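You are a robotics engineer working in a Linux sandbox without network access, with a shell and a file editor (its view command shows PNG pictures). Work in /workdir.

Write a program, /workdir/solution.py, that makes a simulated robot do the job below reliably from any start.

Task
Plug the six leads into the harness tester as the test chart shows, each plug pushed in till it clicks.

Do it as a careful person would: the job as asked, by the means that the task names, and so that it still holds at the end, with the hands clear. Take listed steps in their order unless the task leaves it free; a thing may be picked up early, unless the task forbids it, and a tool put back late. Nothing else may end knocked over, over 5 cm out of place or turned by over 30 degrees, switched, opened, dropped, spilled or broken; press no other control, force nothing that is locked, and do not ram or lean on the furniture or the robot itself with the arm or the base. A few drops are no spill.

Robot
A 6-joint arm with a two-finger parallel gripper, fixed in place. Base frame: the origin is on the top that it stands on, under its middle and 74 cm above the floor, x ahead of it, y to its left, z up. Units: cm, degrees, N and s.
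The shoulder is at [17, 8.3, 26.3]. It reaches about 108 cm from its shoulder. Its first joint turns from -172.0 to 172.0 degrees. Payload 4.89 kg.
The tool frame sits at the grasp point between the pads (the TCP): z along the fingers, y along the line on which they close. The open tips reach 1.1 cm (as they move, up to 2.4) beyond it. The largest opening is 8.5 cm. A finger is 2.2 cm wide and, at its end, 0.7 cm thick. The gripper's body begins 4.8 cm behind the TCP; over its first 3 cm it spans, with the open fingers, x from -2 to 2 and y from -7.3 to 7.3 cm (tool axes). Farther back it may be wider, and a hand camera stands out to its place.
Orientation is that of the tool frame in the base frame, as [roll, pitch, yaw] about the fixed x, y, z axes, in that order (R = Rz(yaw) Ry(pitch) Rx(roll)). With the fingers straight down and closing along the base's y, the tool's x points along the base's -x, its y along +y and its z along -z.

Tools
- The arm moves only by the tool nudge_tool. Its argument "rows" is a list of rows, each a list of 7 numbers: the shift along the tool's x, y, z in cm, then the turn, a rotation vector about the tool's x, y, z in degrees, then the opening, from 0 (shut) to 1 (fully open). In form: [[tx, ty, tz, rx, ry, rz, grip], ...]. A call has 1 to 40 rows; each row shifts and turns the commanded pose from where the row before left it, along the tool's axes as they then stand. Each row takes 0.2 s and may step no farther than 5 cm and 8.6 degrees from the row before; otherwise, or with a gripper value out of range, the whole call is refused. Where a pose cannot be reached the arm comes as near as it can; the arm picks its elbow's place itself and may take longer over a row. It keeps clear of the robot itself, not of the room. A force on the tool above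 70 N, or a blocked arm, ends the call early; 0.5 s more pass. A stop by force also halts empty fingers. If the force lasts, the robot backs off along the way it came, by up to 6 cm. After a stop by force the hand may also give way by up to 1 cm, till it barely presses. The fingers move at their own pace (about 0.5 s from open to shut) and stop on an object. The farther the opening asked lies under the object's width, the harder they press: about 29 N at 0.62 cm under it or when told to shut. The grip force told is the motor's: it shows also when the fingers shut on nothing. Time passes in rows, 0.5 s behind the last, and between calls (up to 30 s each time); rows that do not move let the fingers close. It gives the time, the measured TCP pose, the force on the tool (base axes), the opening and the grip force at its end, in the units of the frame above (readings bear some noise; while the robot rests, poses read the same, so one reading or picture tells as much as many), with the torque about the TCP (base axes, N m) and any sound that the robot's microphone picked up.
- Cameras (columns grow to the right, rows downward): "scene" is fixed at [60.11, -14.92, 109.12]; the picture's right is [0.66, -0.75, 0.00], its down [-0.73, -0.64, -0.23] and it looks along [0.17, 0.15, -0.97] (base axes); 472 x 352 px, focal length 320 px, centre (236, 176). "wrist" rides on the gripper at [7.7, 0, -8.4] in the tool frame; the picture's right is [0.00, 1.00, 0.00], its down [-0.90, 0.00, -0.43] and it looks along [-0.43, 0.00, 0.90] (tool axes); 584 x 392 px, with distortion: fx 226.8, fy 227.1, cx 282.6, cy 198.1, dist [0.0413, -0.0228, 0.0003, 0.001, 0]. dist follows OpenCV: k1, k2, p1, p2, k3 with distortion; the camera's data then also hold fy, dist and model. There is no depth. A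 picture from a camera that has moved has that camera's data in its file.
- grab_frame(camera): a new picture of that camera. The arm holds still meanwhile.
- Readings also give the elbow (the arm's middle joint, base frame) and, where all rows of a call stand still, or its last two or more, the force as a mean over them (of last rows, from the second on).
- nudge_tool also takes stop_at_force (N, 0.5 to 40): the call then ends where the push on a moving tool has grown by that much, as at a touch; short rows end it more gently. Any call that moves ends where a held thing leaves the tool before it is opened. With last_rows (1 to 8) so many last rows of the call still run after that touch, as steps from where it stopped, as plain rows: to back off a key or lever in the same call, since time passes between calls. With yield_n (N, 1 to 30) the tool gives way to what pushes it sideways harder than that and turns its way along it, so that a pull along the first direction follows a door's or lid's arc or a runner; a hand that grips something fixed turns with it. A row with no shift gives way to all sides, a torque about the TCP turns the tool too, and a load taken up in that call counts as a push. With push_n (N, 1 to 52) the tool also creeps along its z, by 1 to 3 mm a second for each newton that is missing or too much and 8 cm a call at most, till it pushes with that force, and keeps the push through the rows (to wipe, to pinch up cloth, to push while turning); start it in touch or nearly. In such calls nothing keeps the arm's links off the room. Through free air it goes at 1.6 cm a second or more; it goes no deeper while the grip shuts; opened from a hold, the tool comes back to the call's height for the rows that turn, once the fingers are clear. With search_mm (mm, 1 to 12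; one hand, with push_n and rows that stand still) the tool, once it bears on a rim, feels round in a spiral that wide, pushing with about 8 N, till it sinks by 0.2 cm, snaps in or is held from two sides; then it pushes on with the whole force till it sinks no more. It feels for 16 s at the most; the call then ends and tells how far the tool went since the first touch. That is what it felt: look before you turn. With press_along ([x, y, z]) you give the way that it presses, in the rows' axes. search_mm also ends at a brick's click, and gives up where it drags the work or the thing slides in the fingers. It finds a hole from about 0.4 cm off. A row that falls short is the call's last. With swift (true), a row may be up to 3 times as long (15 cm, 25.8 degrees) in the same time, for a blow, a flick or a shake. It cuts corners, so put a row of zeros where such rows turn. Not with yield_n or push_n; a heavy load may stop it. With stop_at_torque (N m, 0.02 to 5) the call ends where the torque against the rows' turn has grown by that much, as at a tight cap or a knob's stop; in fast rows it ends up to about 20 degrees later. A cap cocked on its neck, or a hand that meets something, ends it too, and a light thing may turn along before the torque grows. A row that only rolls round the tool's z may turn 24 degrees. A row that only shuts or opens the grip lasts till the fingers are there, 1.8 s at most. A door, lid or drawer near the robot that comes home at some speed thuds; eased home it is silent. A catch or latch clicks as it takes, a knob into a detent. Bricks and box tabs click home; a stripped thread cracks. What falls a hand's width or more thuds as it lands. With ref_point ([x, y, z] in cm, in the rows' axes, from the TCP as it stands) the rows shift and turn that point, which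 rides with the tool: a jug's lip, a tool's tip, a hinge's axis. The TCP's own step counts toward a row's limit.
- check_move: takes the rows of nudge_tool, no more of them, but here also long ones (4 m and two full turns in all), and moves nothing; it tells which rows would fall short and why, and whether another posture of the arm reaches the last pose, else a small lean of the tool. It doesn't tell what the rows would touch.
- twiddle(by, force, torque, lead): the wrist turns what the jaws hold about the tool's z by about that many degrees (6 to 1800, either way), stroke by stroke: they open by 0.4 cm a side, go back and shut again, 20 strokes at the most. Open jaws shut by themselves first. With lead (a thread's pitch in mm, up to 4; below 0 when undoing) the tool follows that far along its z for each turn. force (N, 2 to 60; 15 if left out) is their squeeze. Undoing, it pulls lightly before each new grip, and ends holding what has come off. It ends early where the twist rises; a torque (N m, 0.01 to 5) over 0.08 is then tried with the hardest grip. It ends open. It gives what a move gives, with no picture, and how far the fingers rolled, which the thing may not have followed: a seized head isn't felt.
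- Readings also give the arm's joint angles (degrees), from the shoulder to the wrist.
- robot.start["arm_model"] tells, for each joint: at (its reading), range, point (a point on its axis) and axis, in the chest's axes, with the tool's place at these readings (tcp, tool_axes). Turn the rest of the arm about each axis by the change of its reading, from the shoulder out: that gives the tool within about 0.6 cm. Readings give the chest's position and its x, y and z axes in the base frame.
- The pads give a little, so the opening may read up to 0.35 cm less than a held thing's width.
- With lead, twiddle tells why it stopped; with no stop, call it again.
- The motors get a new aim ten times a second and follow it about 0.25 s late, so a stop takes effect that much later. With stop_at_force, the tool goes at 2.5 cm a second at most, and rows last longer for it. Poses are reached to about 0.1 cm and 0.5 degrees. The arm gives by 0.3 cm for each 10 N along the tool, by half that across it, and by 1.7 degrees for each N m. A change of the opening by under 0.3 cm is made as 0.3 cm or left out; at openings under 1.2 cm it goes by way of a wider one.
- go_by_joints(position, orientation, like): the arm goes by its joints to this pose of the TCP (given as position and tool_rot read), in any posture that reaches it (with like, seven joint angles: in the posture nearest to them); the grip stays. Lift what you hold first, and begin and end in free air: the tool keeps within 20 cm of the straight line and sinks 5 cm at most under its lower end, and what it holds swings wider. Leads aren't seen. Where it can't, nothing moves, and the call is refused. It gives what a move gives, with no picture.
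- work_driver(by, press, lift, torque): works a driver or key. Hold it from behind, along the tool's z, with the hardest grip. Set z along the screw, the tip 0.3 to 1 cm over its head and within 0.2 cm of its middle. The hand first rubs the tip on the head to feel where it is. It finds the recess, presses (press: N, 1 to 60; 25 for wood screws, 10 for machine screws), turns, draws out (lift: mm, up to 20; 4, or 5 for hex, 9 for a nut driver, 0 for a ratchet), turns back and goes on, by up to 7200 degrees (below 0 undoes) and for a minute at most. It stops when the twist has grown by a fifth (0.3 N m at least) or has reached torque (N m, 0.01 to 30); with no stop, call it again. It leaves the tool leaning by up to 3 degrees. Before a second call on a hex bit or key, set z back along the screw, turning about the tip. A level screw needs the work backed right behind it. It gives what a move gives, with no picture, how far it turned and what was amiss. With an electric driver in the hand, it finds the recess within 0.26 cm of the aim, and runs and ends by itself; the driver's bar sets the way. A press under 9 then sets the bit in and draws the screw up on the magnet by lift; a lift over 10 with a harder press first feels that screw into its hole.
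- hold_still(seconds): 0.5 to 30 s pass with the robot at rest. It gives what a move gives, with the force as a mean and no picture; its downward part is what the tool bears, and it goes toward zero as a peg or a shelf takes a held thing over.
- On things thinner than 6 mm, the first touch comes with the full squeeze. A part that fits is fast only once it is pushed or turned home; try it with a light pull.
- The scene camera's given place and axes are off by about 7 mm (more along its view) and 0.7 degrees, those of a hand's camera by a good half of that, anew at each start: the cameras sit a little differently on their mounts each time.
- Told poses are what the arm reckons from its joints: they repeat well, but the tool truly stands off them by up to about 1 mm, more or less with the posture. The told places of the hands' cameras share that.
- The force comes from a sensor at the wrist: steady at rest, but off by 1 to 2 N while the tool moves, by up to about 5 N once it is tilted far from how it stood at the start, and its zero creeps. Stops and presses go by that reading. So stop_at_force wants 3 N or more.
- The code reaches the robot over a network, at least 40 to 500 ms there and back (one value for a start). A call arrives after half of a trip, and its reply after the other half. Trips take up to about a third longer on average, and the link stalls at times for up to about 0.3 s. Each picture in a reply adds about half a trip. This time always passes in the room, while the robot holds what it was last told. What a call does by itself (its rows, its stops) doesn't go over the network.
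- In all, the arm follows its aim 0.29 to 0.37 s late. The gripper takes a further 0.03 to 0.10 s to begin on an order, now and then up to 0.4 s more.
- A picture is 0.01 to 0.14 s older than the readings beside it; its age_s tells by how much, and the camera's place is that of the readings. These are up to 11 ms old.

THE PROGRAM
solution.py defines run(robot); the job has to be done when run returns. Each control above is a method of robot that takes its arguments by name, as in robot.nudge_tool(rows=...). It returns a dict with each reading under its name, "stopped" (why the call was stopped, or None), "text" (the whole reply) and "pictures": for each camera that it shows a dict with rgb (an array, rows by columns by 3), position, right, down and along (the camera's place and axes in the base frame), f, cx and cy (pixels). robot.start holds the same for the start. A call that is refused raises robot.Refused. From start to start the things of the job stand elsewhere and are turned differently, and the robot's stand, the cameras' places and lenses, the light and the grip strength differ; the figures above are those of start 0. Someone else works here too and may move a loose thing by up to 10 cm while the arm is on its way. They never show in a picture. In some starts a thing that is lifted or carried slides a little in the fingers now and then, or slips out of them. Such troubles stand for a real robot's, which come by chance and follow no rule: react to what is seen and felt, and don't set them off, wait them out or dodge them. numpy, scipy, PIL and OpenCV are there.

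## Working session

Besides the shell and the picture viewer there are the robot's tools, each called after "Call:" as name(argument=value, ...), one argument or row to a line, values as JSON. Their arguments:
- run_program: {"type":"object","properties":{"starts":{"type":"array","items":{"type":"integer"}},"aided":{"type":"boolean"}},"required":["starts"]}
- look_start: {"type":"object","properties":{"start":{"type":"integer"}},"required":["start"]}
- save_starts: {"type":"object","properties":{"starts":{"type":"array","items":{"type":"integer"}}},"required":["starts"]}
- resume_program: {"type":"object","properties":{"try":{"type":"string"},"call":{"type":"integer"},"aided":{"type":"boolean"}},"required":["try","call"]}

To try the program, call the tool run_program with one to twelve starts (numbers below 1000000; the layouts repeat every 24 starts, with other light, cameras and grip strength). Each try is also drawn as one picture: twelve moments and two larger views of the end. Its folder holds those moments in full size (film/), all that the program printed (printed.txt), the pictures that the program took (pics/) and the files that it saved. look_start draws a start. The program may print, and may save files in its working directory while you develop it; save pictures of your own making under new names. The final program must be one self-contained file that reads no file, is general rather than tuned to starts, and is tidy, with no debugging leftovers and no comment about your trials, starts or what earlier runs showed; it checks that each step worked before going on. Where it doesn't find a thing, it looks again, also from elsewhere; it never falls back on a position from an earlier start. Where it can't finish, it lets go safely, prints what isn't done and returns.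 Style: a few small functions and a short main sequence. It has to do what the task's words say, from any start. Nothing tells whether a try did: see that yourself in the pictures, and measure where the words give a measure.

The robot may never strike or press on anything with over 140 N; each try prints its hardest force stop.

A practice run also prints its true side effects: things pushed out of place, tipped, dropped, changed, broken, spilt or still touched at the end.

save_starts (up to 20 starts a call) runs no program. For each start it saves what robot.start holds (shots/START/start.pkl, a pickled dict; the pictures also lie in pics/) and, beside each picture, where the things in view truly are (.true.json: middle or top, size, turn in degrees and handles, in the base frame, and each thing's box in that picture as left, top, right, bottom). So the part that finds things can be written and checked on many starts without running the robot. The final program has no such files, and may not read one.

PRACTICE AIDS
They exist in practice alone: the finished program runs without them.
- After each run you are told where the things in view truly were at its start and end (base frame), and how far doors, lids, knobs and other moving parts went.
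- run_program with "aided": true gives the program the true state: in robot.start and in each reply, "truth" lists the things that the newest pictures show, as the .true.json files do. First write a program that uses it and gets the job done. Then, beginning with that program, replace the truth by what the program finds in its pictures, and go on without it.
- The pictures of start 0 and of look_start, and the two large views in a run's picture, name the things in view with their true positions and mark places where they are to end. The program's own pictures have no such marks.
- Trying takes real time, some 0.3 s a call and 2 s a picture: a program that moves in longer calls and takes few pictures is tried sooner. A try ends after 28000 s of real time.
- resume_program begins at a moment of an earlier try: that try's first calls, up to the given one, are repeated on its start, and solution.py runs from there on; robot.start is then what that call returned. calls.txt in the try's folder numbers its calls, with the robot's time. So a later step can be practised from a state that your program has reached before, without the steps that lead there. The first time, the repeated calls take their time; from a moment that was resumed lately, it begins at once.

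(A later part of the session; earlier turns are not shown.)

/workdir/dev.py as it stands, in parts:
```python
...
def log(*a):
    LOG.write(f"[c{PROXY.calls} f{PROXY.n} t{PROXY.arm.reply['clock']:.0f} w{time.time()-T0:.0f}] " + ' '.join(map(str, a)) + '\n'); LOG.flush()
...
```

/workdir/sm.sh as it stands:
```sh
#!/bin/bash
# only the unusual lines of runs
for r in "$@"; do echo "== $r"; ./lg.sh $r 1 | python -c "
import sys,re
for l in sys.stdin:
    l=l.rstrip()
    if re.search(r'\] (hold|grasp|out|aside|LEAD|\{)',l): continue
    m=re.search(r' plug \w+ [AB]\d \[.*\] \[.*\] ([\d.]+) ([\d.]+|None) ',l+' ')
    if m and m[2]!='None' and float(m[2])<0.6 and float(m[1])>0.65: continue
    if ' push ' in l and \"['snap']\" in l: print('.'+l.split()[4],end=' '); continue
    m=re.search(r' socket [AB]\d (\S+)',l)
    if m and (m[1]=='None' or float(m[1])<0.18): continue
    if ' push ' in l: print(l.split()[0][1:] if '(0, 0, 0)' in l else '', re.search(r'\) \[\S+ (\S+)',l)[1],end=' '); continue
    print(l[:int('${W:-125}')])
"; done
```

```bash
cd /workdir; sed -n 1,330p p5_handle.py
```

```text
# ---------------------------------------------------------------- gripping

@dataclass
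class Grasp:
    """A pose of the hand, its opening and the plug that it takes. A run-up along the plug clears what lies on it."""
    place: np.ndarray
    angles: np.ndarray
    opening: float
    plug: Plug
    run_up: float = 0.0
    cost: float = 0.0
    is_direct: bool = True
    widths: tuple = (0.9, 2.5)

    @property
    def pose(self):
        return self.place, self.angles

    def way_in(self):
        entry = self.place + self.run_up * turn("z", self.plug.angles[0])[:, 1]
        along = hand_axes(self.angles)[:, 2]
        return [(entry + height * along / along[2], self.angles) for height in (APPROACH, 4.0, 0.0)] + [self.pose]

    def landing(self):
        """Where the fingertips come down, and the line on which they close."""
        axes = hand_axes(self.angles)
        return self.way_in()[2][0] + TIP * axes[:, 2], axes[:, 1]

    def lands_on(self, plug):
        """Whether a finger would come down on some other plug."""
        tips = both_sides(lattice(((-1.3, 1.3), (self.opening / 2, self.opening / 2 + 1), (0.8, TIP)), (10, 4, 3)))
        local = (self.way_in()[2][0] + tips @ hand_axes(self.angles).T - plug.place) @ plug.axes
        return ((local > [-1.1, -1.4, -2]) & (local < [1.1, 2.3, 1])).all(1).any()

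    def nose_room(self):
        """How far the plug's nose stands out before the fingertips."""
        tips = self.place + corners(((-PAD_HALF, PAD_HALF), (0,), (TIP,))) @ hand_axes(self.angles).T
        return ((self.plug.points(NOSE_TIP) - tips) @ self.plug.axes[:, 1]).min()

    def carrying(self, nose, angles=(0, 0, 0)):
        """The hand's pose that has the plug's nose at this place, and the plug at these angles."""
        change = turn("ZYX", angles) @ self.plug.axes.T
        heading = self.angles[0] + wrap(angles[0] - self.plug.angles[0])
        return (nose + change @ (self.place - self.plug.points(NOSE_TIP)),
                hand_angles(change @ hand_axes(self.angles), heading))

    def carried(self, place, angles):
        """The plug, when the hand is at this pose."""
        change = hand_axes(angles) @ hand_axes(self.angles).T
        return Plug(self.plug.colour, place + change @ (self.plug.place - self.place),
                    Rotation.from_matrix(change @ self.plug.axes).as_euler("ZYX", degrees=True))

    def either_way(self):
        """This grasp and, for a hand that stands steep enough, the same with the fingers swapped and the camera behind."""
        return [self] + [replace(self, angles=self.angles * [1, -1, -1] + [half_turn, 0, 0], cost=self.cost + 0.3)
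                         for half_turn in (180, -180) if self.angles[2] < 25]

    def finger_clutter(self, sights, inner, place):
        """How much lies at the tips, beside the fingers (from some way off the middle) and between them, at a place."""
        axes, sides = hand_axes(self.angles).T, (inner, self.opening / 2 + 0.85)
        outside = [both_sides(lattice(((-1.3, 1.3), sides, depths), (9, 4, 5))) for depths in ((1.2, TIP - 0.1), (-2.4, 0.6))]
        between = lattice(((-1.2, 1.2), (-0.36 * self.opening, 0.36 * self.opening), (-2.4, 1.0)), (8, 9, 9))
        return np.array([*(clutter(sights, place + points @ axes) for points in outside),
                         other_leads(sights, place + between @ axes, self.plug)])


def plug_grasp(plug, tilt, skew=0, front=0.85, lift=0.2, run_up=0.0):
    """Fingers on both sides of a plug, their front edge so far before its middle and their tips so high."""
    plug = replace(plug, angles=plug.angles + [skew, 0, 0])
    axes = hand_axes((0, 0, tilt))
    tips = corners(((-PAD_HALF, PAD_HALF), (0,), (TIP,))) @ axes.T
    place = [0, front - tips[:, 1].max(), lift - LYING_Z - tips[:, 2].min()]
    return Grasp(plug.points(place), hand_angles(plug.axes @ axes, plug.angles[0]), 2.75 + 0.04 * abs(skew), plug, run_up)


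def seat_angles(arm, grasp, socket, roll=0):
    """The angles of a held plug at which the arm reaches a socket: square, or at the end of its reach a little askew."""
    deep = socket_place(socket) + [0, 0.6, 0]
    leans = (np.array([side * askew, side * askew / 10 + roll, 0]) for askew in np.arange(0, 6.5, 0.1) for side in (-1, 1))
    return next((angles for angles in leans if arm.in_reach(*grasp.carrying(deep, angles), margin=0.15)), None)


def tilt_costs(arm, plug, socket):
    """The tilts of the hand that get a plug into a socket, each with a cost that is nothing for the squarest."""
    leans = {tilt: seat_angles(arm, plug_grasp(plug, tilt), socket) for tilt in TILTS}
    askew = {tilt: abs(lean[0]) for tilt, lean in leans.items() if lean is not None}
    if not askew:
        raise Trouble(f"{socket} is out of reach")
    best = min(askew, key=askew.get)
    return {tilt: 0.004 * abs(tilt - best) + 0.4 * (askew[tilt] - askew[best]) for tilt in askew}


def ways_to_socket(bench, grasp, socket):
    """Paths that lift a plug and bring it before its socket; a first plug spreads its lead along the bench's front."""
    mouth, lean = socket_place(socket), seat_angles(bench.arm, grasp, socket)
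    nose = grasp.plug.points(NOSE_TIP)
    lanes = (-14, -10, -5) if len(bench.open_sockets(grasp.plug.colour)) == 2 else (-7, -4)
    if bench.loops_around(grasp.plug.place):
        lanes = sorted({max(lane, min(nose[1], -3.5)) for lane in lanes})
    lifted = raised(grasp.pose, CARRY_Z - grasp.plug.place[2])
    clear = lifted[0] - [0, max(nose[1] + 3.0, 0), 0], lifted[1]
    for lane in lanes if lean is not None else ():
        for inward in (1, 4):
            way = [lifted, clear, grasp.carrying(np.array([mouth[0] - inward * np.sign(mouth[0]), lane, CARRY_Z]), lean),
                   grasp.carrying(mouth + [0.12 * lean[0], -3.2, 1.2], lean)]
            if bench.is_open_way([grasp.pose] + way, 2.0, ignore_seated=True):
                yield way
                break


def grasp_risk(bench, grasp, sights):
    """The risk that the fingers meet something; a run-up may also sweep a lead against the nose or draw it taut."""
    plug, inner = grasp.plug, grasp.opening / 2 - 0.12
    risk = grasp.finger_clutter(sights, inner, grasp.way_in()[2][0]) @ [3, 5, 25] + 0.3 * bench.times_tried(grasp)
    if grasp.run_up:
        risk += 0.15 + 0.03 * max(grasp.run_up, 0) + grasp.finger_clutter(sights, inner, grasp.place) @ [0.4, 1.5, 0]
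    if grasp.run_up > 3:
        ahead = plug.points(lattice(((-0.6, 0.6), (2.3, 4.8), (-0.5, 0.2)), (4, 14, 2)))
        risk += 3 * other_leads(sights, ahead, plug) + bench.strains(grasp.landing()[0], plug.points([0, -1.5, 0]))
    return risk


def plan_grasp(bench, plug, sights, socket):
    """The best grasp of a loose plug, or None. One that does not reach the socket serves to lay the plug elsewhere."""
    options, costs = [], tilt_costs(bench.arm, plug, socket)
    for tilt, skew, (front, lift), run_up in itertools.product(TILTS, (0, -14, 14), HOLDS, (0, -2.3, 2, 4, 6)):
        if run_up and (skew or front < 0.5):
            continue
        grasp = replace(plug_grasp(plug, tilt, skew, front, lift, run_up), is_direct=tilt in costs)
        grasp.cost = (costs.get(tilt, 0.7) + 0.018 * abs(skew) + 0.1 * (0.85 - front) + 0.15 * (lift - 0.2)
                      + grasp_risk(bench, grasp, sights))
        options += grasp.either_way()
    return next((grasp for grasp in sorted(options, key=lambda grasp: grasp.cost)
                 if bench.can_take(grasp) and (not grasp.is_direct or any(ways_to_socket(bench, grasp, socket)))), None)


def pace(bench, place):
    """The step and the force limit for a move to or from a place: gentler among finished leads."""
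    return {"step": 0.2, "force": 4.5} if bench.loops_around(place) else {"step": 0.5, "force": 6}


def take(bench, grasp, opening=0.0):
    """Come down on a grasp and shut the fingers; gives the width of what they hold."""
    arm = bench.arm
    over, near, entry, _ = grasp.way_in()
    bench.landings.append(grasp.landing())
    bench.travel(over, grasp.opening)
    arm.move(near)
    if not arm.move(entry, step=0.5, force=6):
        if arm.pose()[0][2] > entry[0][2] + 0.4:
            raise Trouble("the fingers came down on something")
        arm.shift(0.12 * UP)
    if grasp.run_up and not arm.shift(grasp.place - entry[0], **pace(bench, entry[0])):
        back_out(bench, grasp)
        raise Trouble("the fingers ran into something")
    return arm.grip(opening)


def back_out(bench, grasp):
    """Open the fingers and undo a run-up, so that a lead that it swept along lies slack again."""
    bench.arm.grip(grasp.opening)
    bench.arm.move(grasp.way_in()[2], step=0.4, force=8)


def let_go(bench):
    """Open the fingers a little and draw them out, up and away from the tester."""
    arm = bench.arm
    if arm.opening <= 1:
        arm.grip(max(arm.reply["grip_width"] + 0.9, 1.6))
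    place, angles = arm.pose()
    if place[2] < SAFE_Z:
        along = hand_axes(angles)[:, 2]
        out = place + 2.5 * along / along[2], angles
        ways = [out, raised(out, max(SAFE_Z + 1 - out[0][2], 1))], [raised((place, angles), SAFE_Z + 1 - place[2])]
        arm.move(*ways[not arm.in_reach(*ways[0][-1])], step=1.0, force=15)


# ---------------------------------------------------------------- moving a plug to a better spot

def hides(colour, plug):
    """How much a lead, once it hangs between its sockets, is in the way of a loose plug."""
    left, right = (socket_place(name)[0] for name in CHART[colour])
    x = np.linspace(left, right, 41)
    y = -4 - 0.43 * np.sqrt(CABLE_LENGTH ** 2 - (right - left) ** 2) * (1 - abs(np.linspace(-1, 1, 41)) ** 1.5)
    near = np.clip(1.6 - np.hypot(x - plug.place[0], y - plug.place[1]).min() / 3.5, 0, 1)
    inside = left < plug.place[0] < right and plug.place[1] > np.interp(plug.place[0], x, y)
    beneath = np.clip([2 - abs(plug.place[0] - x[[0, -1]]).min() / 2.7, 2.25 + plug.place[1] / 4], 0, 1).prod()
    return max(near, 0.5 * inside, 3 * beneath)


def free_spots(bench, plug, sights, socket):
    """Poses to which a plug can be swung on its cable, with room to be gripped there; the best come first."""
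    anchors = [socket_place(name) + [0, -4, 0] for name in CHART[plug.colour] if name in bench.seated]
    room = lattice(((-2.8, 2.8), (-4.5, 2.5), (-0.5, 1.7)), (12, 15, 2))
    spots = []
    for across, along in itertools.product(np.arange(-15.0, 16.0, 2.5), np.arange(-20.0, 11.0, 2.5)):
        place = (plug.place + turn("z", plug.angles[0]) @ [across, along, 0]) * [1, 1, 0] + LYING_Z * UP
        spot = Plug(plug.colour, place, np.array([wrap(plug.angles[0] - np.degrees(np.arctan(across / 14))), 0, 0]))
        slack = all(np.linalg.norm(place - anchor) < CABLE_LENGTH - 4 for anchor in anchors)
        if slack and -27 < place[1] < -7 and abs(place[0]) < 38 and np.hypot(across, along) > 3:
            points = spot.points(room)
            unseen = 1 - np.max([sight.shows("shown", points) for sight in sights], axis=0).mean()
            spots.append((6 * clutter(sights, points, plug.colour) + 0.7 * unseen + 0.015 * np.hypot(across, along)
                          + 0.004 * abs(spot.angles[0]) + 0.012 * abs(place[1] + 19) + bench.chance.uniform(0, 0.1)
                          + 0.8 * max(hides(colour, spot) for colour in CHART if colour != plug.colour), spot))
    tilts = tilt_costs(bench.arm, plug, socket)
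    return ((cost, spot) for cost, spot in sorted(spots, key=lambda option: option[0])
            if bench.can_take(plug_grasp(spot, min(tilts, key=tilts.get))))


def cable_grasps(bench, plug, sights):
    """Pinches on a plug's cable; those close behind the plug, on this cable alone and with room come first."""
    flat = Plug(plug.colour, plug.place * [1, 1, 0] + LYING_Z * UP, plug.angles * [1, 0, 0])
    pieces = [(0.025 * abs(step - 1.5), point, heading)
              for step, (point, heading, seen) in enumerate(trace_cable(sights, plug, 18)) if seen > 0.6]
    pieces += [(0.3 + 0.025 * np.linalg.norm(point - plug.place), point, heading)
               for point, heading in cable_pieces(sights, plug.colour) if 3.5 < np.linalg.norm(point - plug.place) < 20]
    options = []
    for cost, point, heading in pieces:
        around = lattice(((-0.6, 0.6), (-1.5, 1.5), (0, 0.3)), (5, 11, 2)) @ turn("z", heading).T
        cost += 2 * clutter(sights, point + around, plug.colour)
        for side, skew, tilt in itertools.product((0, 180), (0, -25, 25), (5, 25, 45)):
            angles = np.array([wrap(heading + side + skew), 0.0, tilt])
            axes = hand_axes(angles)
            lowest = point + turn("z", angles[0]) @ [0, -PAD_HALF * (1 - tilt / 60), max(0.06 - point[2], -1.3)]
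            grasp = Grasp(lowest - TIP * axes[:, 2] + PAD_HALF * axes[:, 0], angles, 1.6 + 0.03 * abs(skew), flat,
                          widths=(0.12, 0.55))
            if bench.is_free(*grasp.pose, grasp.opening):
                grasp.cost = (cost + 0.003 * tilt + 0.005 * abs(skew) + 0.0005 * abs(angles[0]) + 0.3 * bench.times_tried(grasp)
                              + grasp.finger_clutter(sights, 0.5 + 0.02 * abs(skew), grasp.place) @ [4, 8, 15]
                              + bench.chance.uniform(0, 0.1))
                options.append(grasp)
    return (grasp for grasp in sorted(options, key=lambda grasp: grasp.cost) if bench.can_take(grasp))


def swept_clutter(grasp, path, sights):
    """How much lies in the way of the fingertips and of the plug, as the shut hand follows a path."""
    plug_points = lattice(((-0.9, 0.9), (-2.5, 2.2), (-0.2, 1.0)), (3, 6, 2))
    tip_points = lattice(((-1.1, 1.1), (-0.55 * grasp.opening, 0.55 * grasp.opening), (0, TIP)), (3, 3, 3))
    total = 0.0
    for start, end in zip([grasp.pose] + path, path):
        length = np.linalg.norm(end[0] - start[0])
        poses = [np.split(pose, 2) for pose in np.linspace(np.concatenate(start), np.concatenate(end), int(length) + 2)[1:]]
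        points = np.vstack([np.vstack([grasp.carried(*pose).points(plug_points), pose[0] + tip_points @ hand_axes(pose[1]).T])
                            for pose in poses])
        total += length * clutter(sights, points, grasp.plug.colour)
    return total


def pull_paths(bench, grasp, plug, spot):
    """Paths, with their costs, that bring a plug to a spot: a near pinch lifts or steers it, a far one only draws it."""
    rod, move = (grasp.place - plug.place) * [1, 1, 0], (spot.place - plug.place) * [1, 1, 0]
    drawn = move @ rod / np.linalg.norm(rod)
    if np.linalg.norm(rod) < 8:
        end = grasp.carrying(spot.points(NOSE_TIP), spot.angles)
        costs = {0.7: 0.1 * max(-drawn, 0), 4.0: 2.0 * bench.strains(plug.place, spot.place)}
    else:
        end = grasp.place + move, grasp.angles
        costs = {0.7: 0.1 * (np.linalg.norm(move) - drawn) + 0.05 * max(8 - drawn, 0)}
    for lift, cost in costs.items() if end[0][1] > BENCH_FRONT + 1 else ():
        yield cost + bench.strains(grasp.place, end[0]), [raised(grasp.pose, lift), raised(end, lift), raised(end, 0.3)]


def cable_pulls(bench, plug, sights, socket):
    """Ways to bring a plug to a free spot by its cable: each a cost, a pinch and a path."""
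    spots = list(itertools.islice(free_spots(bench, plug, sights, socket), 40))
    return [(grasp.cost + spot_cost + path_cost + 0.6 * swept_clutter(grasp, path[:2], sights), grasp, path)
            for grasp in itertools.islice(cable_grasps(bench, plug, sights), 6) for spot_cost, spot in spots
            for path_cost, path in pull_paths(bench, grasp, plug, spot)]


def front_grasps(bench, plug, sights, crowd):
    """Grips on the front of a plug or on its nose alone that miss the other plugs of a crowd; the safest come first."""
    options = []
    for skew, run_up, (tilt, front, opening) in itertools.product((0, -14, 14), (0, 1.5), FRONT_HOLDS):
        grasp = replace(plug_grasp(plug, tilt, skew, front, run_up=run_up), opening=opening + 0.015 * front * abs(skew))
        if not any(grasp.lands_on(other) for other in crowd if other is not plug):
            grasp.cost = 0.008 * abs(skew) + 0.1 * (front - 2) + grasp_risk(bench, grasp, sights)
            options += grasp.either_way()
    return filter(bench.can_take, sorted(options, key=lambda grasp: grasp.cost))


def nose_pulls(bench, plug, sights, crowd):
    """Ways to draw a plug out of a tangle by its front, best away from a crowd of plugs: each a cost, a grasp and a path."""
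    room = lattice(((-2.2, 2.2), (-1.6, 2.6), (-0.5, 1.2)), (12, 10, 3))
    beside = sum((other.place - plug.place) @ plug.axes[:, 0] for other in crowd)
    for grasp in itertools.islice(front_grasps(bench, plug, sights, crowd), 3):
        for across, along in ((0, 4), (0, 6), (-2.5, 4), (2.5, 4), (-4, 2), (4, 2), (-4, 6), (4, 6)):
            place = plug.place + turn("z", plug.angles[0]) @ [across, along, 0]
            spot = Plug(plug.colour, place, plug.angles - [5 * across, 0, 0])
            nose = spot.points(NOSE_TIP)
            end = grasp.carrying(nose, spot.angles)
            path = [raised(grasp.pose, 0.3), raised(end, 0.3), end]
            if BENCH_FRONT + 3 < nose[1] < -2:
                yield (grasp.cost + 6 * clutter(sights, spot.points(room), plug.colour) + 0.03 * across * np.clip(beside, -2, 2)
                       + 0.6 * swept_clutter(grasp, path[1:2], sights) + 2 * bench.strains(plug.place, nose)
                       + 0.4 * max(hides(colour, spot) for colour in CHART if colour != plug.colour), grasp, path)


def neighbours(bench, plug, sights):
    """The loose plugs that lie against a plug."""
    guesses = [guess for colour in CHART if bench.open_sockets(colour) for guess in guess_plugs(sights[0], colour, plug.place, 4.0)]
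    others = distinct([fit_plug(sights, guess) for guess in distinct(guesses)])
    return [other for other in others if other.match > 0.55 and 1.6 < np.linalg.norm(other.place - plug.place) < 3.8]


def plan_pull(bench, plug, sights, socket, budget):
    """The cheapest grasp and path that free a plug, or None. A plug that lies against it may be drawn away instead."""
    crowd = [plug] + neighbours(bench, plug, sights[:2])
    options = [(cost + 0.6 * (len(crowd) > 1), *way) for cost, *way in cable_pulls(bench, plug, sights, socket)]
    options += [way for drawn in crowd if drawn.match > 0.5 for way in nose_pulls(bench, drawn, sights, crowd)]
    for cost, grasp, path in sorted(options, key=lambda option: option[0]):
        if cost < budget and bench.is_open_way(path, grasp.opening):
            log("pull", grasp.plug.colour, "nose" * (grasp.widths[0] > 0.5), round(cost, 2), round(grasp.cost, 2), [o.colour for o in crowd[1:]], grasp.place.round(1), grasp.angles.round(), "lift", round(path[0][0][2] - grasp.place[2], 1), "by", (path[1][0] - path[0][0])[:2].round(1))
            return grasp, path
    return None


def pull_free(bench, plug, sights, socket, budget=np.inf):
    """Make room to grip an awkward plug; says whether a way was found that costs no more than some budget."""
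    plan = plan_pull(bench, plug, sights + bench.look_behind(plug), socket, budget)
    if plan is None:
        return False
    arm, (grasp, path) = bench.arm, plan
    width = take(bench, grasp)
    log("pinch", width)
    if not grasp.widths[0] < width < grasp.widths[1]:
        raise Trouble(f"the {grasp.plug.colour} lead was not gripped alone")
    if not arm.move(*path, step=0.4, force=4):
        log("pull stopped", feel(arm))
```

```bash
cd /workdir; sed -n 331,640p p5_handle.py; cat dev.py main_a.py
```

```text
        back = (grasp.place - arm.pose()[0]) * [1, 1, 0]
        arm.shift(back * 3 / max(np.linalg.norm(back), 7.5), step=0.4, force=4)
        arm.shift((path[-1][0] - arm.pose()[0]) * UP, step=0.4, force=4)
    bench.last_seen[grasp.plug.colour] = grasp.carried(*arm.pose()).place
    let_go(bench)
    return True


def lay_down(bench, grasp, spots, roll=0):
    """Lay a held plug on the first of these spots that the hand gets to."""
    arm = bench.arm
    place, angles = arm.pose()
    if grasp.carried(place, angles).points(NOSE_TIP)[1] > -2.5 and place[2] > SOCKET_Z:
        arm.shift([0, -3, 0], step=0.5, force=25)
    for spot in spots:
        start, end = arm.pose(), grasp.carrying(spot.points(NOSE_TIP) + (0.2 + abs(roll) / 30) * UP, spot.angles + [0, roll, 0])
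        path = [raised(start, max(CARRY_Z - grasp.carried(*start).place[2], 0)), raised(end, CARRY_Z - spot.place[2]), end]
        if arm.reply["grip_width"] > 1 and bench.is_open_way([start] + path, 2.0, ignore_seated=True):
            log("lay down", spot.place.round(1), spot.angles.round(), roll)
            if arm.move(*path[:2], **pace(bench, spot.place)):
                arm.move(end, step=0.5, force=5)
                bench.last_seen[spot.colour] = spot.place
                return
    if arm.reply["grip_width"] > 1 and grasp.carried(*arm.pose()).place[1] < -7:
        arm.shift((grasp.place - arm.pose()[0]) * UP, step=0.5, force=4)


# ---------------------------------------------------------------- plugging in

def check_hold(bench, grasp):
    """Look at a held plug; where its nose shows from the front, correct the grasp by how far it has slid and turned."""
    arm, colour = bench.arm, grasp.plug.colour
    if not 1.45 < arm.reply["grip_width"] < 2.5:
        raise Trouble(f"the {colour} plug is not between the fingers")
    view, plug = arm.look(), grasp.carried(*arm.pose())
    window = np.zeros(view.picture["rgb"].shape[:2], np.uint8)
    for box in (((-0.85, 0.85), (-2.6, 1.6), (0.6, 0.8)), ((-1.6, 1.6), (1.5, 3.4), (0.6, 0.8))):
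        cv2.fillConvexPoly(window, cv2.convexHull(view.pixels(plug.points(corners(box))).round().astype(np.int32)), 1)
    sight = Sight(view, arm.white, window == 0)
    if is_straddled(sight, plug):
        raise Trouble(f"another lead is between the fingers with the {colour} plug")
    if (view.place - plug.place) @ plug.axes[:, 1] < -5 or sight.shows("shown", plug.points(NOSE)).max() < 0.5:
        return grasp
    fitted = fit_plug([sight], plug)
    if fitted.match < 0.6:
        fitted = max(fitted, fit_plug([sight], replace(plug, place=plug.points([0, -1.2, 0]))), key=lambda fit: fit.match)
    slid, turned = (fitted.place - plug.place) @ plug.axes[:, 1], wrap(fitted.angles[0] - plug.angles[0])
    log("hold", arm.reply["grip_width"], "slid", round(slid, 2), "turned", round(turned, 1), round(fitted.match, 2), round(plug.angles[0]), truth_near(bench, plug))
    if fitted.match < 0.3 or not -1.7 < slid < 1.0 or abs(turned) > 15:
        raise Trouble(f"the {colour} plug is not in its place between the fingers")
    aside = (fitted.place - plug.place) @ view.axes[:, 0]
    if fitted.match > 0.7 and abs(aside) < 0.3 and abs(turned) < 3:
        arm.centre_camera(aside)
        log("aside", round(aside, 2), arm.mount[0].round(2))
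    place = grasp.plug.points([-0.45 * np.radians(turned), slid, 0])
    return replace(grasp, plug=Plug(colour, place, grasp.plug.angles + [turned, 0, 0]))


def press(bench, grasp, socket, lean):
    """Push a held plug at its socket, and rock it where it sticks; says whether it clicked, and how deep it went."""
    arm = bench.arm
    for pitch in (0, 6, -6):
        heard, nose = len(arm.sounds), grasp.carried(*arm.pose()).points(NOSE_TIP)
        angles = lean + [0, 0, pitch]
        arm.move(grasp.carrying(nose, angles), grasp.carrying(nose * [1, 0, 1] + [0, 2.3, 0], angles),
                 step=0.15, force=22 + abs(lean[0]))
        depth = grasp.carried(*arm.pose()).points(NOSE_TIP)[1]
        log("push", socket, (0, 0, pitch), (grasp.carried(*arm.pose()).points(NOSE_TIP) - socket_place(socket)).round(2), arm.reply["grip_width"], arm.sounds[heard:], bool(arm.reply["stopped"]), lean.round(1))
        if arm.sounds[heard:][-1:] == ["snap"]:
            return True, depth
        if arm.reply["grip_width"] < 1.5 or depth > 1.2:
            raise Trouble(f"the plug gave way in the fingers at {socket}")
        if depth < 0.25 or not arm.reply["stopped"] or abs(lean[0]) > 2:
            break
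    return False, depth


def is_wedged(arm):
    """Whether the held plug resists a small move to the side."""
    start = arm.pose()
    free = arm.shift([-0.6 * np.sign(start[0][0]), 0, 0], step=0.1, force=6)
    arm.move(start, step=0.2, force=20)
    return not free


def push_home(bench, grasp, socket):
    """Get a held plug into its socket, aiming about the best place so far till it enters; says whether it clicked."""
    arm, aim, deepest = bench.arm, socket_place(socket) + [0, -0.7, -0.05], 0.25
    for x, z, roll in AIMS:
        lean = seat_angles(arm, grasp, socket, roll)
        if lean is None:
            continue
        nose = grasp.carried(*arm.pose()).points(NOSE_TIP)
        out = [grasp.carrying(nose * [1, 0, 1] + [0, -0.7, 0], lean)] if nose[1] > -0.7 else []
        arm.move(*out, grasp.carrying(aim + [x, 0, z], lean), step=0.5, force=25 if out else 10)
        clicked, depth = press(bench, grasp, socket, lean)
        if clicked or depth > 0.3 and is_wedged(arm):
            return clicked
        if depth > deepest:
            aim, deepest = aim + [x, 0, z], depth
    raise Trouble(f"the plug did not enter {socket}")


def slide_out(bench, grasp, sights):
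    """Slide a held plug low over the bench till no other lead lies on it and it can be lifted; gives the grasp there."""
    beside = lattice(((-1.35, 1.35), (-4.0, 2.6), (0.4, 2.8)), (2, 34, 3))
    options = []
    for across, along in itertools.product((0, -2.5, 2.5), (0, -2, 2, -3.5, 3.5, -5, 5)):
        pose = grasp.place + turn("z", grasp.plug.angles[0]) @ [across, along, 0.4], grasp.angles
        plug = grasp.carried(*pose)
        is_clear = plug.points(NOSE)[:, 1].max() < -0.7 and bench.is_free(*pose, 2.0)
        if across == along == 0 or is_clear and along * grasp.run_up >= 0 and not bench.strains(grasp.place, pose[0]):
            options.append((7 * clutter(sights, plug.points(beside), plug.colour) + 0.5 * swept_clutter(grasp, [pose], sights)
                            + 0.03 * abs(along) + 0.06 * abs(across) + 0.3 * bool(grasp.run_up and not along)
                            + (not is_clear), across, along, pose))
    log("out", [(round(float(o[0]), 2), *o[1:3]) for o in (options[0], min(options))])
    pose = min(options)[-1]
    bench.arm.move(pose, **pace(bench, pose[0]))
    place, angles = raised(pose, -0.4)
    return replace(grasp, place=place, plug=grasp.carried(place, angles))


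def carry(bench, grasp, socket):
    """Bring a held plug before its socket; where its lead catches, take another way."""
    for way in ways_to_socket(bench, grasp, socket):
        if bench.arm.move(*way, **pace(bench, grasp.plug.place)):
            return
        log("caught", feel(bench.arm))
        if bench.arm.reply["grip_width"] < 1.5:
            raise Trouble(f"the {grasp.plug.colour} plug slipped from the fingers")
    raise Trouble(f"the {grasp.plug.colour} plug did not get to {socket}")


def regrip(bench, grasp, plug):
    """Open the fingers and shut them anew on a plug that lies so; gives that grasp, or None where there is no room."""
    place, angles = grasp.carrying(plug.points(NOSE_TIP), plug.angles)
    if not bench.is_free(place, angles, grasp.opening):
        return None
    bench.arm.grip(grasp.opening)
    bench.arm.move((place, angles), force=6)
    bench.arm.grip(0.0)
    log("regrip", plug.angles.round(), bench.arm.reply["grip_width"])
    return replace(grasp, place=place, angles=angles, plug=plug)


def pick_up(bench, planned):
    """Take a plug, and again where it stands on an edge or has moved in the fingers; gives the grasp as it came out."""
    grasp, width = planned, take(bench, planned)
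    log("grasp", grasp.angles.round(1), grasp.opening, "run-up", grasp.run_up, round(grasp.cost, 2), width, grasp.is_direct)
    for roll in (14, -14, 28, -28) if 2.09 < width < 2.55 else ():
        if abs(bench.arm.reply["grip_width"] - PLUG_WIDTH) > 0.1:
            rolled = replace(planned.plug, place=planned.plug.place + abs(roll) / 50 * UP, angles=planned.plug.angles + [0, roll, 0])
            grasp = regrip(bench, planned, rolled) or grasp
    try:
        held = check_hold(bench, grasp)
        has_moved = np.linalg.norm(held.plug.place - grasp.plug.place) > 0.28 or abs(held.plug.angles - grasp.plug.angles)[0] > 1.8
        again = has_moved and regrip(bench, grasp, held.plug)
        return check_hold(bench, again) if again else held
    except Trouble:
        back_out(bench, planned)
        raise


def set_aside(bench, grasp, sights, socket):
    """Lay a held plug on a free spot; one that lay on its side is rolled on the way."""
    spots = (spot for _, spot in free_spots(bench, grasp.plug, sights, socket))
    spots = sorted(itertools.islice(spots, 30), key=lambda spot: bench.strains(grasp.plug.place, spot.place))
    roll = bench.chance.choice((-30, 30)) if bench.arm.reply["grip_width"] < 1.78 else 0
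    lay_down(bench, grasp, [*spots[:2], grasp.plug], roll)
    let_go(bench)


def insert(bench, grasp, sights, socket):
    """Take a plug, carry it to its socket and push it home. One held amiss is set aside, and one that fails put back."""
    grasp = slide_out(bench, pick_up(bench, grasp), sights)
    bench.landings.pop()
    if not (grasp.is_direct and grasp.nose_room() > 1.05 and -0.12 < bench.arm.reply["grip_width"] - PLUG_WIDTH < 0.2):
        return set_aside(bench, grasp, sights, socket)
    try:
        carry(bench, grasp, socket)
        grasp = check_hold(bench, grasp)
        clicked = push_home(bench, grasp, socket)
    except Trouble as trouble:
        log("failed", trouble)
        lay_down(bench, grasp, [grasp.plug])
        raise
    let_go(bench)
    if not clicked:
        return reseat(bench, socket)
    bench.seated.add(socket)
    if abs(grasp.carried(*bench.arm.pose()).angles[0]) > 2:
        tamp(bench, socket)


# ---------------------------------------------------------------- plugs that stick in their sockets

def grasp_in_socket(bench, socket, gap, from_behind=False):
    """A grasp on a plug that stands so far out of its socket: on its sides, or behind its shoulders."""
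    for roll, tilt in itertools.product((0, -3.5, 3.5, -7, 7, -9, 9), (32, 42, 22)):
        plug = Plug(COLOUR_OF[socket], socket_place(socket) + [0, SEATED_Y - gap, 0], np.array([0.0, roll, 0.0]))
        behind = {"front": BODY[0, 1], "lift": LYING_Z - 2 * PAD_HALF * np.sin(np.radians(tilt))}
        grasp = plug_grasp(plug, tilt, **behind if from_behind else {})
        if bench.can_take(grasp, ignore_seated=True) and bench.arm.in_reach(grasp.place + [0, 1.5, 0], grasp.angles):
            return grasp
    raise Trouble(f"the plug in {socket} is out of reach")


def tamp(bench, socket):
    """Push the plug in a socket on from behind, a fingertip on each side of its cable; says whether it clicked."""
    arm, heard = bench.arm, len(bench.arm.sounds)
    take(bench, grasp_in_socket(bench, socket, 1.1, from_behind=True), opening=1.0)
    arm.shift([0, 2.5, 0], step=0.15, force=24)
    log("tamp", socket, arm.sounds[heard:], feel(arm)[:22])
    arm.shift([0, -0.9, 0], step=0.5, force=24)
    let_go(bench)
    return "snap" in arm.sounds[heard:]


def reseat(bench, socket):
    """Push home a plug that sticks short of its seat; one that stays stuck is drawn out for a new try."""
    clicked = socket in bench.seated
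    bench.seated.discard(socket)
    for _ in range(3):
        clicked |= tamp(bench, socket)
        gap = bench.look_at_sockets([socket]).get(socket)
        if gap is None:
            return
        if clicked and gap < FLUSH:
            return bench.seated.add(socket)
    grasp = grasp_in_socket(bench, socket, gap)
    if abs(take(bench, grasp) - PLUG_WIDTH) < 0.25:
        lay_down(bench, grasp, [Plug(grasp.plug.colour, np.array([0.8 * grasp.place[0], -12, LYING_Z]), np.zeros(3))])
    raise Trouble(f"the plug did not click into {socket}")


def check_sockets(bench, names):
    """Look at some sockets, and push home the plugs that stick in them short of the click; says whether all was well."""
    gaps = bench.look_at_sockets(names)
    doubtful = [name for name in names if name not in bench.seated or gaps.get(name, np.inf) > FLUSH]
    bench.seated -= set(doubtful) - set(gaps)
    for name in [name for name in doubtful if name in gaps]:
        try:
            reseat(bench, name)
        except Trouble as trouble:
            log("TROUBLE", trouble)
            let_go(bench)
    return not doubtful


# ---------------------------------------------------------------- what to do next

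def pair_ends(plugs, sockets):
    """Loose plugs with their sockets, the left one with A. First comes the one that spreads the lead more."""
    if len(sockets) == 1 or len(plugs) == 1:
        return [(plugs[0], min(sockets, key=lambda name: abs(socket_place(name)[0] - plugs[0].place[0])))]
    right = sum(plug.axes[:, 0] for plug in plugs) + [0.3, 0, 0]
    left, right = sorted(plugs, key=lambda plug: plug.place @ right)
    spreads = [np.linalg.norm(socket_place(name) - other.place) for name, other in zip(sockets, (right, left))]
    ends = [(left, sockets[0]), (right, sockets[1])][::1 if spreads[0] > spreads[1] else -1]
    return ends if min(spreads) > 9 else ends[:1]


def fetch_unseen(bench, colour):
    """Draw out by its cable a plug that shows nowhere on the bench, as if it lay beneath its socket."""
    socket = bench.chance.choice(bench.open_sockets(colour))
    plug = Plug(colour, np.array([socket_place(socket)[0], -3.0, LYING_Z]), np.zeros(3))
    if not pull_free(bench, plug, [bench.look_from(plug.place + [side, -4, 22]) for side in (-6, 6)], socket):
        raise Trouble(f"no loose {colour} plug was found")


def plug_in(bench, colour, tries=8):
    """Get one more plug of a lead into its socket, freeing it first where it is awkward; says whether it went."""
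    open_before, pulls, misses = bench.open_sockets(colour), 0, 0
    for attempt in range(tries):
        try:
            plugs = bench.find(colour)
            if not plugs:
                fetch_unseen(bench, colour)
                continue
            ends = pair_ends(plugs, bench.open_sockets(colour))
            plug, socket = ends[attempt // 4 % len(ends)]
            plug, sights = bench.inspect(plug)
            grasp = plan_grasp(bench, plug, sights, socket)
            log("plug", colour, socket, plug.place.round(2), plug.angles.round(1), round(plug.match, 2), grasp and round(grasp.cost, 2), truth_near(bench, plug))
            risk = (grasp.cost if grasp else np.inf) + 0.3 * misses - 0.5 * pulls - 0.6
            pulls += risk > 0
            if not (risk > 0 and pull_free(bench, plug, sights, socket, budget=0.8 + 5 * risk)) and grasp:
                insert(bench, grasp, sights, socket)
        except Trouble as trouble:
            log("TROUBLE", trouble)
            misses += 1
            let_go(bench)
            bench.go_home()
            check_sockets(bench, bench.open_sockets(colour))
        if "pop" in bench.arm.sounds:
            check_sockets(bench, COLOUR_OF)
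            bench.arm.sounds.clear()
        if bench.seated.intersection(open_before):
            return True
    return False


def next_lead(bench, colours):
    """The first lead of the order that takes begun and upper ones first and hangs the fewest over loose plugs."""
    found, sights = bench.survey(colours)
    above = {colour: set().union(*(lying_on(sights, plug) for plug in plugs)) for colour, plugs in found.items()}
    cost = {(early, late): 1.2 * (late in above[early]) + sum(hides(early, plug) for plug in found[late])
            + 0.4 * (len(bench.open_sockets(late)) == 1) for early in found for late in found}
    log({colour: ([(*p.place[:2].round().astype(int).tolist(), round(p.angles[0])) for p in plugs], *above[colour]) for colour, plugs in found.items()})
    return min(itertools.permutations(found), key=lambda order: sum(cost[pair] for pair in itertools.combinations(order, 2)))[0]
# ---------------------------------------------------------------- dev only
import pickle, time, traceback
np.set_printoptions(suppress=True, linewidth=200)
CAP = 2500
LOG = open('log.txt', 'w')
class Proxy:
    def __init__(s, robot):
        s._r = robot; s.start = robot.start; s.Refused = robot.Refused; s.n = 0; s.truth = None; s.arm = None; s.calls = 0; s.bench = None
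        global PROXY; PROXY = s
    def __getattr__(s, name):
        f = getattr(s._r, name)
        def call(**k):
            r = f(**k); s.calls += 1
            if r.get('clock', 0) > CAP: log('CAPPED', sorted(set(COLOUR_OF) - s.bench.seated)); raise RuntimeError('cap')
            if name == 'grab_frame':
                s.n += 1; s.truth = r.get('truth'); a = s.arm; pic = dict(r['pictures'][k['camera']])
                pic['rgb'] = cv2.imencode('.png', pic['rgb'])[1]
                pickle.dump(dict(pic=pic, truth=s.truth, tester=a.tester, mount=a.mount, white=a.white, seated={n: COLOUR_OF[n] for n in s.bench.seated} if s.bench else {},
                                 reply={x: a.reply[x] for x in ('position', 'tool_rot', 'grip_width', 'clock', 'joint angles')}, call=s.calls), open(f'f{s.n:03d}.pkl', 'wb'))
            elif r.get('stopped') and 'as much as was asked' not in r['stopped']: log('  stopped:', r['stopped'][:150])
            if 'heard' in r['text'] and 'heard: snap\n' not in r['text'] + '\n': log('  ', [l for l in r['text'].split('\n') if 'heard' in l])
            return r
        return call
_init = Arm.__init__
def _init2(self, robot):
    robot = Proxy(robot); _init(self, robot); robot.arm = self
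Arm.__init__ = _init2
_binit = Bench.__init__
def _binit2(self, arm):
    _binit(self, arm); arm.robot.bench = self
    pickle.dump((arm.tester, arm.mount, arm.white, arm.hand), open('calib.pkl', 'wb'))
Bench.__init__ = _binit2
T0 = time.time()
def log(*a):
    LOG.write(f"[c{PROXY.calls} f{PROXY.n} t{PROXY.arm.reply['clock']:.0f} w{time.time()-T0:.0f}] " + ' '.join(map(str, a)) + '\n'); LOG.flush()
def truth_near(bench, plug):
    t = bench.arm.tester; out = []
    for x in PROXY.truth or []:
        if x['name'] == plug.colour + ' plug':
            p = turn('z', -t[2]) @ (np.array(x['centre']) - [t[0], t[1], 0])
            out.append((np.linalg.norm(p - plug.place), f"TRUE d{(p - plug.place).round(2)} yaw {wrap(x['yaw'] - t[2]):.0f} tilt {x['tilt']} z {x.get('foot_top_z')}"))
    return min(out)[1] if out else ''


def resume(robot, rundir, start, seated=None, opening=FULL_OPEN):
    s = pickle.load(open(f'/workdir/shots/{start % 24}/start.pkl', 'rb'))
    for k in ('arm_model', 'chest position'): robot.start.setdefault(k, s[k])
    arm = Arm(robot)
    arm.tester, arm.mount, arm.white, arm.hand = pickle.load(open(f'/workdir/runs/{rundir}/calib.pkl', 'rb'))
    arm.opening = opening
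    bench = Bench(arm); bench.seated = set(seated or ())
    return arm, bench
def feel(arm):
    back = turn('z', -arm.tester[2]); r = arm.reply
    heard = [l for l in r['text'].split('\n') if 'heard' in l or 'sound' in l]
    return f"p{arm.pose()[0].round(2)} a{arm.pose()[1].round(1)} F{(back @ r['wrist_force']).round(1)} T{(back @ r['torque']).round(2)} w{r['grip_width']} {heard}"
# ---------------------------------------------------------------- the job

def plug_all(bench):
    """Plug in one lead after the other; a lead that will not go in is left for the next round."""
    stuck = set()
    for _ in range(2 * len(CHART)):
        colours = [colour for colour in CHART if bench.open_sockets(colour) and colour not in stuck]
        if not colours:
            break
        colour = next_lead(bench, colours)
        log("LEAD", colour)
        if not all(plug_in(bench, colour) for _ in range(2) if bench.open_sockets(colour)):
            stuck.add(colour)


def withdraw(bench):
    """Let go and bring the hand clear of the work."""
    with contextlib.suppress(Trouble):
        let_go(bench)
    with contextlib.suppress(Trouble):
        bench.go_home()
        bench.arm.shift(10 * UP)


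def run(robot):
    arm = Arm(robot)
    try:
        calibrate(arm)
    except Trouble as trouble:
        print(f"Not done: no lead is plugged in, since {trouble}.")
        return
    bench = Bench(arm)
    for _ in range(ROUNDS):
        try:
            plug_all(bench)
            if check_sockets(bench, COLOUR_OF):
                break
        except Trouble as trouble:
            print(f"Trouble: {trouble}.")
            withdraw(bench)
    withdraw(bench)
    left = [f"{colour} in {name}" for name, colour in COLOUR_OF.items() if name not in bench.seated]
    log("SEATED", len(bench.seated), left)
    print(f"Not done: {', '.join(left)}." if left else "All twelve plugs have clicked in and sit as the chart shows.")
```

```bash
cd /workdir; ls runs | tail -15; ls runs/036_start63 | grep -v '^f[0-9]' ; cat sn.sh; cat seat.py; grep socket runs/036_start63/log.txt | tail -12
```

```text
033_start47
034_start32
035_start39
036_start49
036_start50
036_start53
036_start54
036_start56
036_start58
036_start60
036_start62
036_start63
036_start65
036_start66
036_start71
calib.pkl
calls.txt
film
film.png
log.txt
pics
printed.txt
solution.py
#!/bin/bash
# short unusual log
W=${W:-112} ./sm.sh "$@" | sed 's/ T\[.*//; s/\[c[0-9]* f\([0-9]*\) t[0-9]*\]/f\1/; s/TROUBLE the /!/; s/TROUBLE /!/; s/ is between the fingers.*/ between/; s/ plug is not in its place.*/ misplaced/; s/ plug is not between.*/ missed/; s/\.\([] ]\)/\1/g' | grep -v 'tamp B6 \[\] p' | grep -v ' pinch 0.[23]'
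import sys,glob,pickle,numpy as np
from scipy.spatial.transform import Rotation as R
d=sys.argv[1]
def sp(name):
    n=int(name[1]); s,k=(-1,6-n) if name[0]=='A' else (1,n-1); return s*(3.5+4.2*k)
state={}
for fn in sorted(glob.glob(d+'/f[0-9]*.pkl')):
    f=pickle.load(open(fn,'rb')); t=f['tester']
    for x in f['truth'] or []:
        if x['name'].endswith(' plug') and 'yaw' in x:
            p=R.from_euler('z',-t[2],degrees=True).as_matrix()@(np.array(x['centre'])-[t[0],t[1],0])
            c=x['name'].split()[0]
            for s,col in f['seated'].items():
                if col==c and abs(p[0]-sp(s))<1 and p[1]>-3.5 and p[2]>3:
                    v=(round(p[1],1),round(p[2],1),round((x['yaw']-t[2]+180)%360-180),x['tilt'])
                    if s not in state or abs(state[s][0][0]-v[0])>.11 or abs(state[s][0][2]-v[2])>1 or abs(state[s][0][3]-v[3])>1: print(fn[-8:],f['call'],s,c,v); state[s]=[v,fn]
                    state[s][1]=fn[-8:]
print({s:v[1] for s,v in state.items()})
[c456 f127 t1159 w973] socket A1 -0.01 TRUE d[-0.01 -0.02 -0.05] yaw 0 tilt 90 z [3.8, 5.4]
[c456 f127 t1159 w973] socket A2 0.02 TRUE d[-0.01 -0.01 -0.05] yaw 0 tilt 90 z [3.8, 5.4]
[c458 f128 t1161 w975] socket A3 0.05 TRUE d[-0.01 -0.01 -0.05] yaw 0 tilt 91 z [3.8, 5.4]
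[c458 f128 t1161 w975] socket A4 0.02 TRUE d[-0.01 -0.   -0.05] yaw 0 tilt 90 z [3.8, 5.4]
[c460 f129 t1163 w976] socket A5 -0.01 TRUE d[-0.01  0.   -0.05] yaw 1 tilt 91 z [3.8, 5.4]
[c460 f129 t1163 w976] socket A6 0.05 
[c462 f130 t1165 w977] socket B1 -0.04 TRUE d[-0.01  0.01 -0.05] yaw 0 tilt 89 z [3.8, 5.5]
[c462 f130 t1165 w977] socket B2 -0.04 TRUE d[-0.01  0.02 -0.05] yaw 0 tilt 90 z [3.8, 5.4]
[c464 f131 t1167 w978] socket B3 -0.07 TRUE d[-0.01  0.02 -0.05] yaw 0 tilt 90 z [3.8, 5.4]
[c464 f131 t1167 w978] socket B4 0.02 TRUE d[-0.01  0.03 -0.05] yaw 0 tilt 90 z [3.8, 5.4]
[c466 f132 t1169 w978] socket B5 0.02 TRUE d[-0.01  0.03 -0.05] yaw 0 tilt 90 z [3.8, 5.4]
[c466 f132 t1169 w978] socket B6 0.17 TRUE d[-0.01 -0.16 -0.25] yaw 0 tilt 96 z [3.4, 5.4]
```

```bash
cd /workdir; for s in 71 50 56 60 58 65; do echo "== $s"; ./sn.sh 036_start$s | cut -c1-200 | head -40; done
```

```text
== 71
== 036_start71
.A5 .A1 c119 0.46 .B2 .A6 .B3 f52 plug white B5 [-19.67 -8.34 0.8] [22.9 0 0] 0.77 0.62
.B5 .A4 .B1 .A2 .A3 f85 plug yellow B4 [16.09 -11.34 0.8] [-65.4 0 0] 0.74 0.84
f88 !another lead between
f93 plug yellow B4 [15.67 -11.49 0.94] [-67.6 -0 -5.3] 0.76 0.82
f96 !another lead between
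f101 plug yellow B4 [15.59 -11.63 1] [-69 -0 -4.8] 0.77 0.86
f102 !another lead between
f107 plug yellow B4 [15.31 -11.89 0.8] [-71.3 0 0] 0.75 0.9
f110 regrip [-71 0 0] 1.91
c394 0.04 c396 0.31 .B4 f119 SEATED 12 []
== 50
== 036_start50
.A1 .B2 f27 regrip [-8 0 0] 1.93
.A6 .B3 f49 plug orange B6 [-2.32 -14.43 0.8] [-30.5 0 0] 0.84 1.12
f51 pull orange 0.74 0.25 [] [-5.9 -20.8 2.5] [-27 0 5] lift 0.7 by [-2.7 -7]
f65 plug orange A5 [-7.2 -11.78 0.8] [31.4 0 0] 0.78 0.99
f67 pull orange nose 0.46 0.17 ['white'] [-7.7 -11 2.8] [31 0 22] lift 0.3 by [2.7 3.9]
f67 pinch 1.89
c229 -0.2 c231 -0.2 .A5 f78 plug white B5 [-9.38 -6.78 2.51] [63.1 -0 -15.2] 0.96 0.99
f80 pull white 2.71 0.71 [] [3.6 -16.2 2.5] [30 0 5] lift 0.7 by [6.6 -14.6]
f84 regrip [16 0 0] 1.93
c283 0.26  0.28  0.32 f86 tamp B5 [] p[20.25 -3.46 5.95] a
.B5 .A4 c365 -0.09 c367 -0.08 .B1 .A2 .A3 .B4 f133 SEATED 12 []
== 56
== 036_start56
.A1 f18 plug red B2 [8.35 -8.61 0.8] [-57.5 0 0] 0.83 0.93
f20 pull black nose 0.68 0.5 ['black'] [11.1 -10.8 2.6] [-89 0 0] lift 0.3 by [2.9 -3.6]
f20 pinch 1.4
f20 pull stopped p[14.03 -14.45 2.61] a[-95.3 0.2 0] F[0.6 0.1 0.7]
.B2 f32 regrip [-9 0 0] 1.96
.B6 .A5 .A3 c180 -0.06 c182 -0.11 c184 0.12 c186 -0.06 c188 -0.07 c190 -0.05 c192 -0.02 c194 -0.12 c196 -0.12 c198 -0.04 c200 -0.04 f52 failed the plug did not enter B4
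f52 lay down [10.5 -21.6 0.8] [-93 0 0] 0
f52 !plug did not enter B4
.B4 .A6 .B3 f78 plug white B5 [-16.94 -16.57 0.8] [28.8 0 0] 0.82 0.6
f80 pull white nose 0.2 0.44 ['white'] [-20.3 -15.3 2.6] [20 0 0] lift 0.3 by [-5.2 0.1]
f80 pinch 1.4
.B5 .A4 f96 plug blue B1 [-33.3 5.12 0.8] [17.1 0 0] 0.9 None
f98 pull blue 0.71 0.24 [] [-30.5 -3.3 2.7] [17 0 25] lift 0.7 by [8.3 -18.4]
.B1 .A2 f115 SEATED 12 []
== 60
== 036_start60
f13 plug orange B6 [0.33 -12.77 0.8] [7.9 0 0] 0.86 0.82
f15 pull orange nose 0.72 0.27 [] [0 -12 2.8] [22 0 22] lift 0.3 by [-3 3.6]
f15 pinch 1.96
.A5 .A1 .B2 .A6 f67 plug black B3 [11.87 -13.07 0.8] [7.1 0 0] 0.59 0.55
f67 !black missed
.B3 .B5 .A4 .B1 .A2 f106 plug yellow A3 [29.85 -2.35 0.8] [-34.1 0 0] 0.9 None
f108 pull yellow 1.68 0.23 [] [27.1 -6.4 2.7] [-34 0 25] lift 4.0 by [-12.5 -15.6]
.A3 .B4 f125 SEATED 12 []
== 58
== 036_start58
.A1 .B2 .A6 .B3 .A3 .B4 f52 plug white B5 [-20.03 -11.93 0.8] [-11.7 0 0] 0.87 1.3
f54 pull white 0.85 0.08 ['white'] [-20.9 -16.2 2.5] [-12 0 5] lift 0.7 by [-2.7 -4.5]
.A5 .B1 .A2 f99 SEATED 12 []
== 65
== 036_start65
.A5 .A3 f44 plug yellow B4 [16.33 -23.37 0.8] [-106.3 0 0] 0.87 0.65
f46 pull yellow nose 0.14 0.12 [] [16.4 -23.4 2.8] [-92 0 22] lift 0.3 by [6.9 2.2]
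f46 pinch 1.92
f46 pull stopped p[23.28 -21.18 2.95] a[-86.6 0 22] F[-1.4 1.6 0.7]
.B4 f66 plug black A6 [11.82 -11.31 0.8] [-7.7 0 -7.1] 0.52 0.51
f67 regrip [-10 0 -7] 1.92
c233 -0.06 c235 -0.11 c237 0.24 c239 0.03 c241 0.07 c243 -0.06 .A6 f72 plug black B3 [14.53 -9.98 0.8] [-75.1 0 0] 0.82 0.8
f75 regrip [-64 0 0] 1.92
.B3 f83 plug white B5 [-13.1 -11.52 0.8] [9.1 0 0] 0.76 0.9
f85 pull white 0.4 0.07 [] [-12.3 -16.8 2.5] [9 0 5] lift 0.7 by [-2 -7.6]
.B5 .A4 .B1 .A2 f116 SEATED 12 []
```

```bash
cd /workdir; cat > tmp/gaps.py <<'E'
import re,glob,sys,numpy as np
rows=[]
for d in sorted(sum((glob.glob(f'runs/{r}_start*') for r in sys.argv[1:]),[])):
    L=[l for l in open(d+'/log.txt') if ' socket ' in l]
    if not any('SEATED 12' in l for l in open(d+'/log.txt')): continue
    L=L[-12:]
    g={}
    for l in L:
        m=re.search(r'socket (\w+) (\S+) (?:TRUE d\[(.*?)\] yaw (\S+) tilt (\S+))?',l)
        g[m[1]]=(float(m[2]) if m[2]!='None' else np.nan, -float(m[3].split()[1]) if m[3] else np.nan, m[4], m[5])
    med=np.nanmedian([v[0] for v in g.values()]); tm=np.nanmedian([v[1] for v in g.values()])
    print(d[5:],'med %.2f'%med,' '.join(f"{k}:{v[0]-med:.2f}/{v[1]-tm:.2f}({v[2]},{v[3]})" for k,v in g.items() if abs(v[0]-med)>0.075 or abs(v[1]-tm)>0.06))
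E
python tmp/gaps.py 036 033
```

```text
033_start25 med 0.05 A1:0.12/0.18(5,91) A6:0.03/0.09(-0,90) B6:0.09/0.10(1,94)
033_start26 med 0.02 
033_start29 med 0.02 B3:-0.09/nan(None,None)
033_start30 med 0.02 
033_start34 med 0.05 A1:-0.09/-0.03(-0,90) A5:0.03/0.08(4,90) B1:0.03/0.10(-2,87) B5:0.09/0.11(-4,90)
033_start36 med 0.01 
033_start38 med 0.01 
033_start39 med 0.02 A4:0.15/0.10(1,93) A5:0.15/0.19(5,92) A6:0.09/nan(None,None) B3:-0.09/0.19(4,94)
033_start41 med 0.08 A6:-0.09/nan(None,None) B3:-0.12/0.00(0,90)
033_start42 med 0.01 
033_start47 med -0.01 A3:0.09/0.09(2,89) B5:0.21/0.20(1,96)
036_start49 med 0.02 A6:-0.09/nan(None,None)
036_start50 med -0.01 A5:0.06/0.10(3,93) B6:-0.03/-0.07(0,90)
036_start53 med 0.08 A1:0.06/0.09(4,90) A6:-0.09/nan(None,None) B6:0.09/0.11(-1,89)
036_start54 med 0.05 A6:-0.09/nan(None,None)
036_start56 med 0.02 A2:0.00/-0.07(-0,89) A6:-0.09/nan(None,None) B5:0.03/-0.07(-0,90)
036_start58 med 0.05 A1:0.00/0.10(-3,87) A6:-0.09/0.00(1,90) B3:-0.09/0.00(-0,90)
036_start60 med 0.01 B3:-0.08/nan(None,None) B6:0.01/-0.06(0,91)
036_start62 med 0.01 A6:0.01/0.09(-3,94) B3:-0.08/0.01(-0,90) B4:0.10/0.01(-0,95)
036_start63 med 0.02 B3:-0.09/-0.02(0,90) B6:0.15/0.16(0,96)
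036_start65 med -0.01 A3:0.09/0.08(4,90) B4:0.09/0.01(-0,93)
036_start66 med -0.01 
036_start71 med 0.04 A6:-0.08/0.00(0,90) B3:-0.08/-0.01(0,90) B6:0.07/0.08(-4,93)
```

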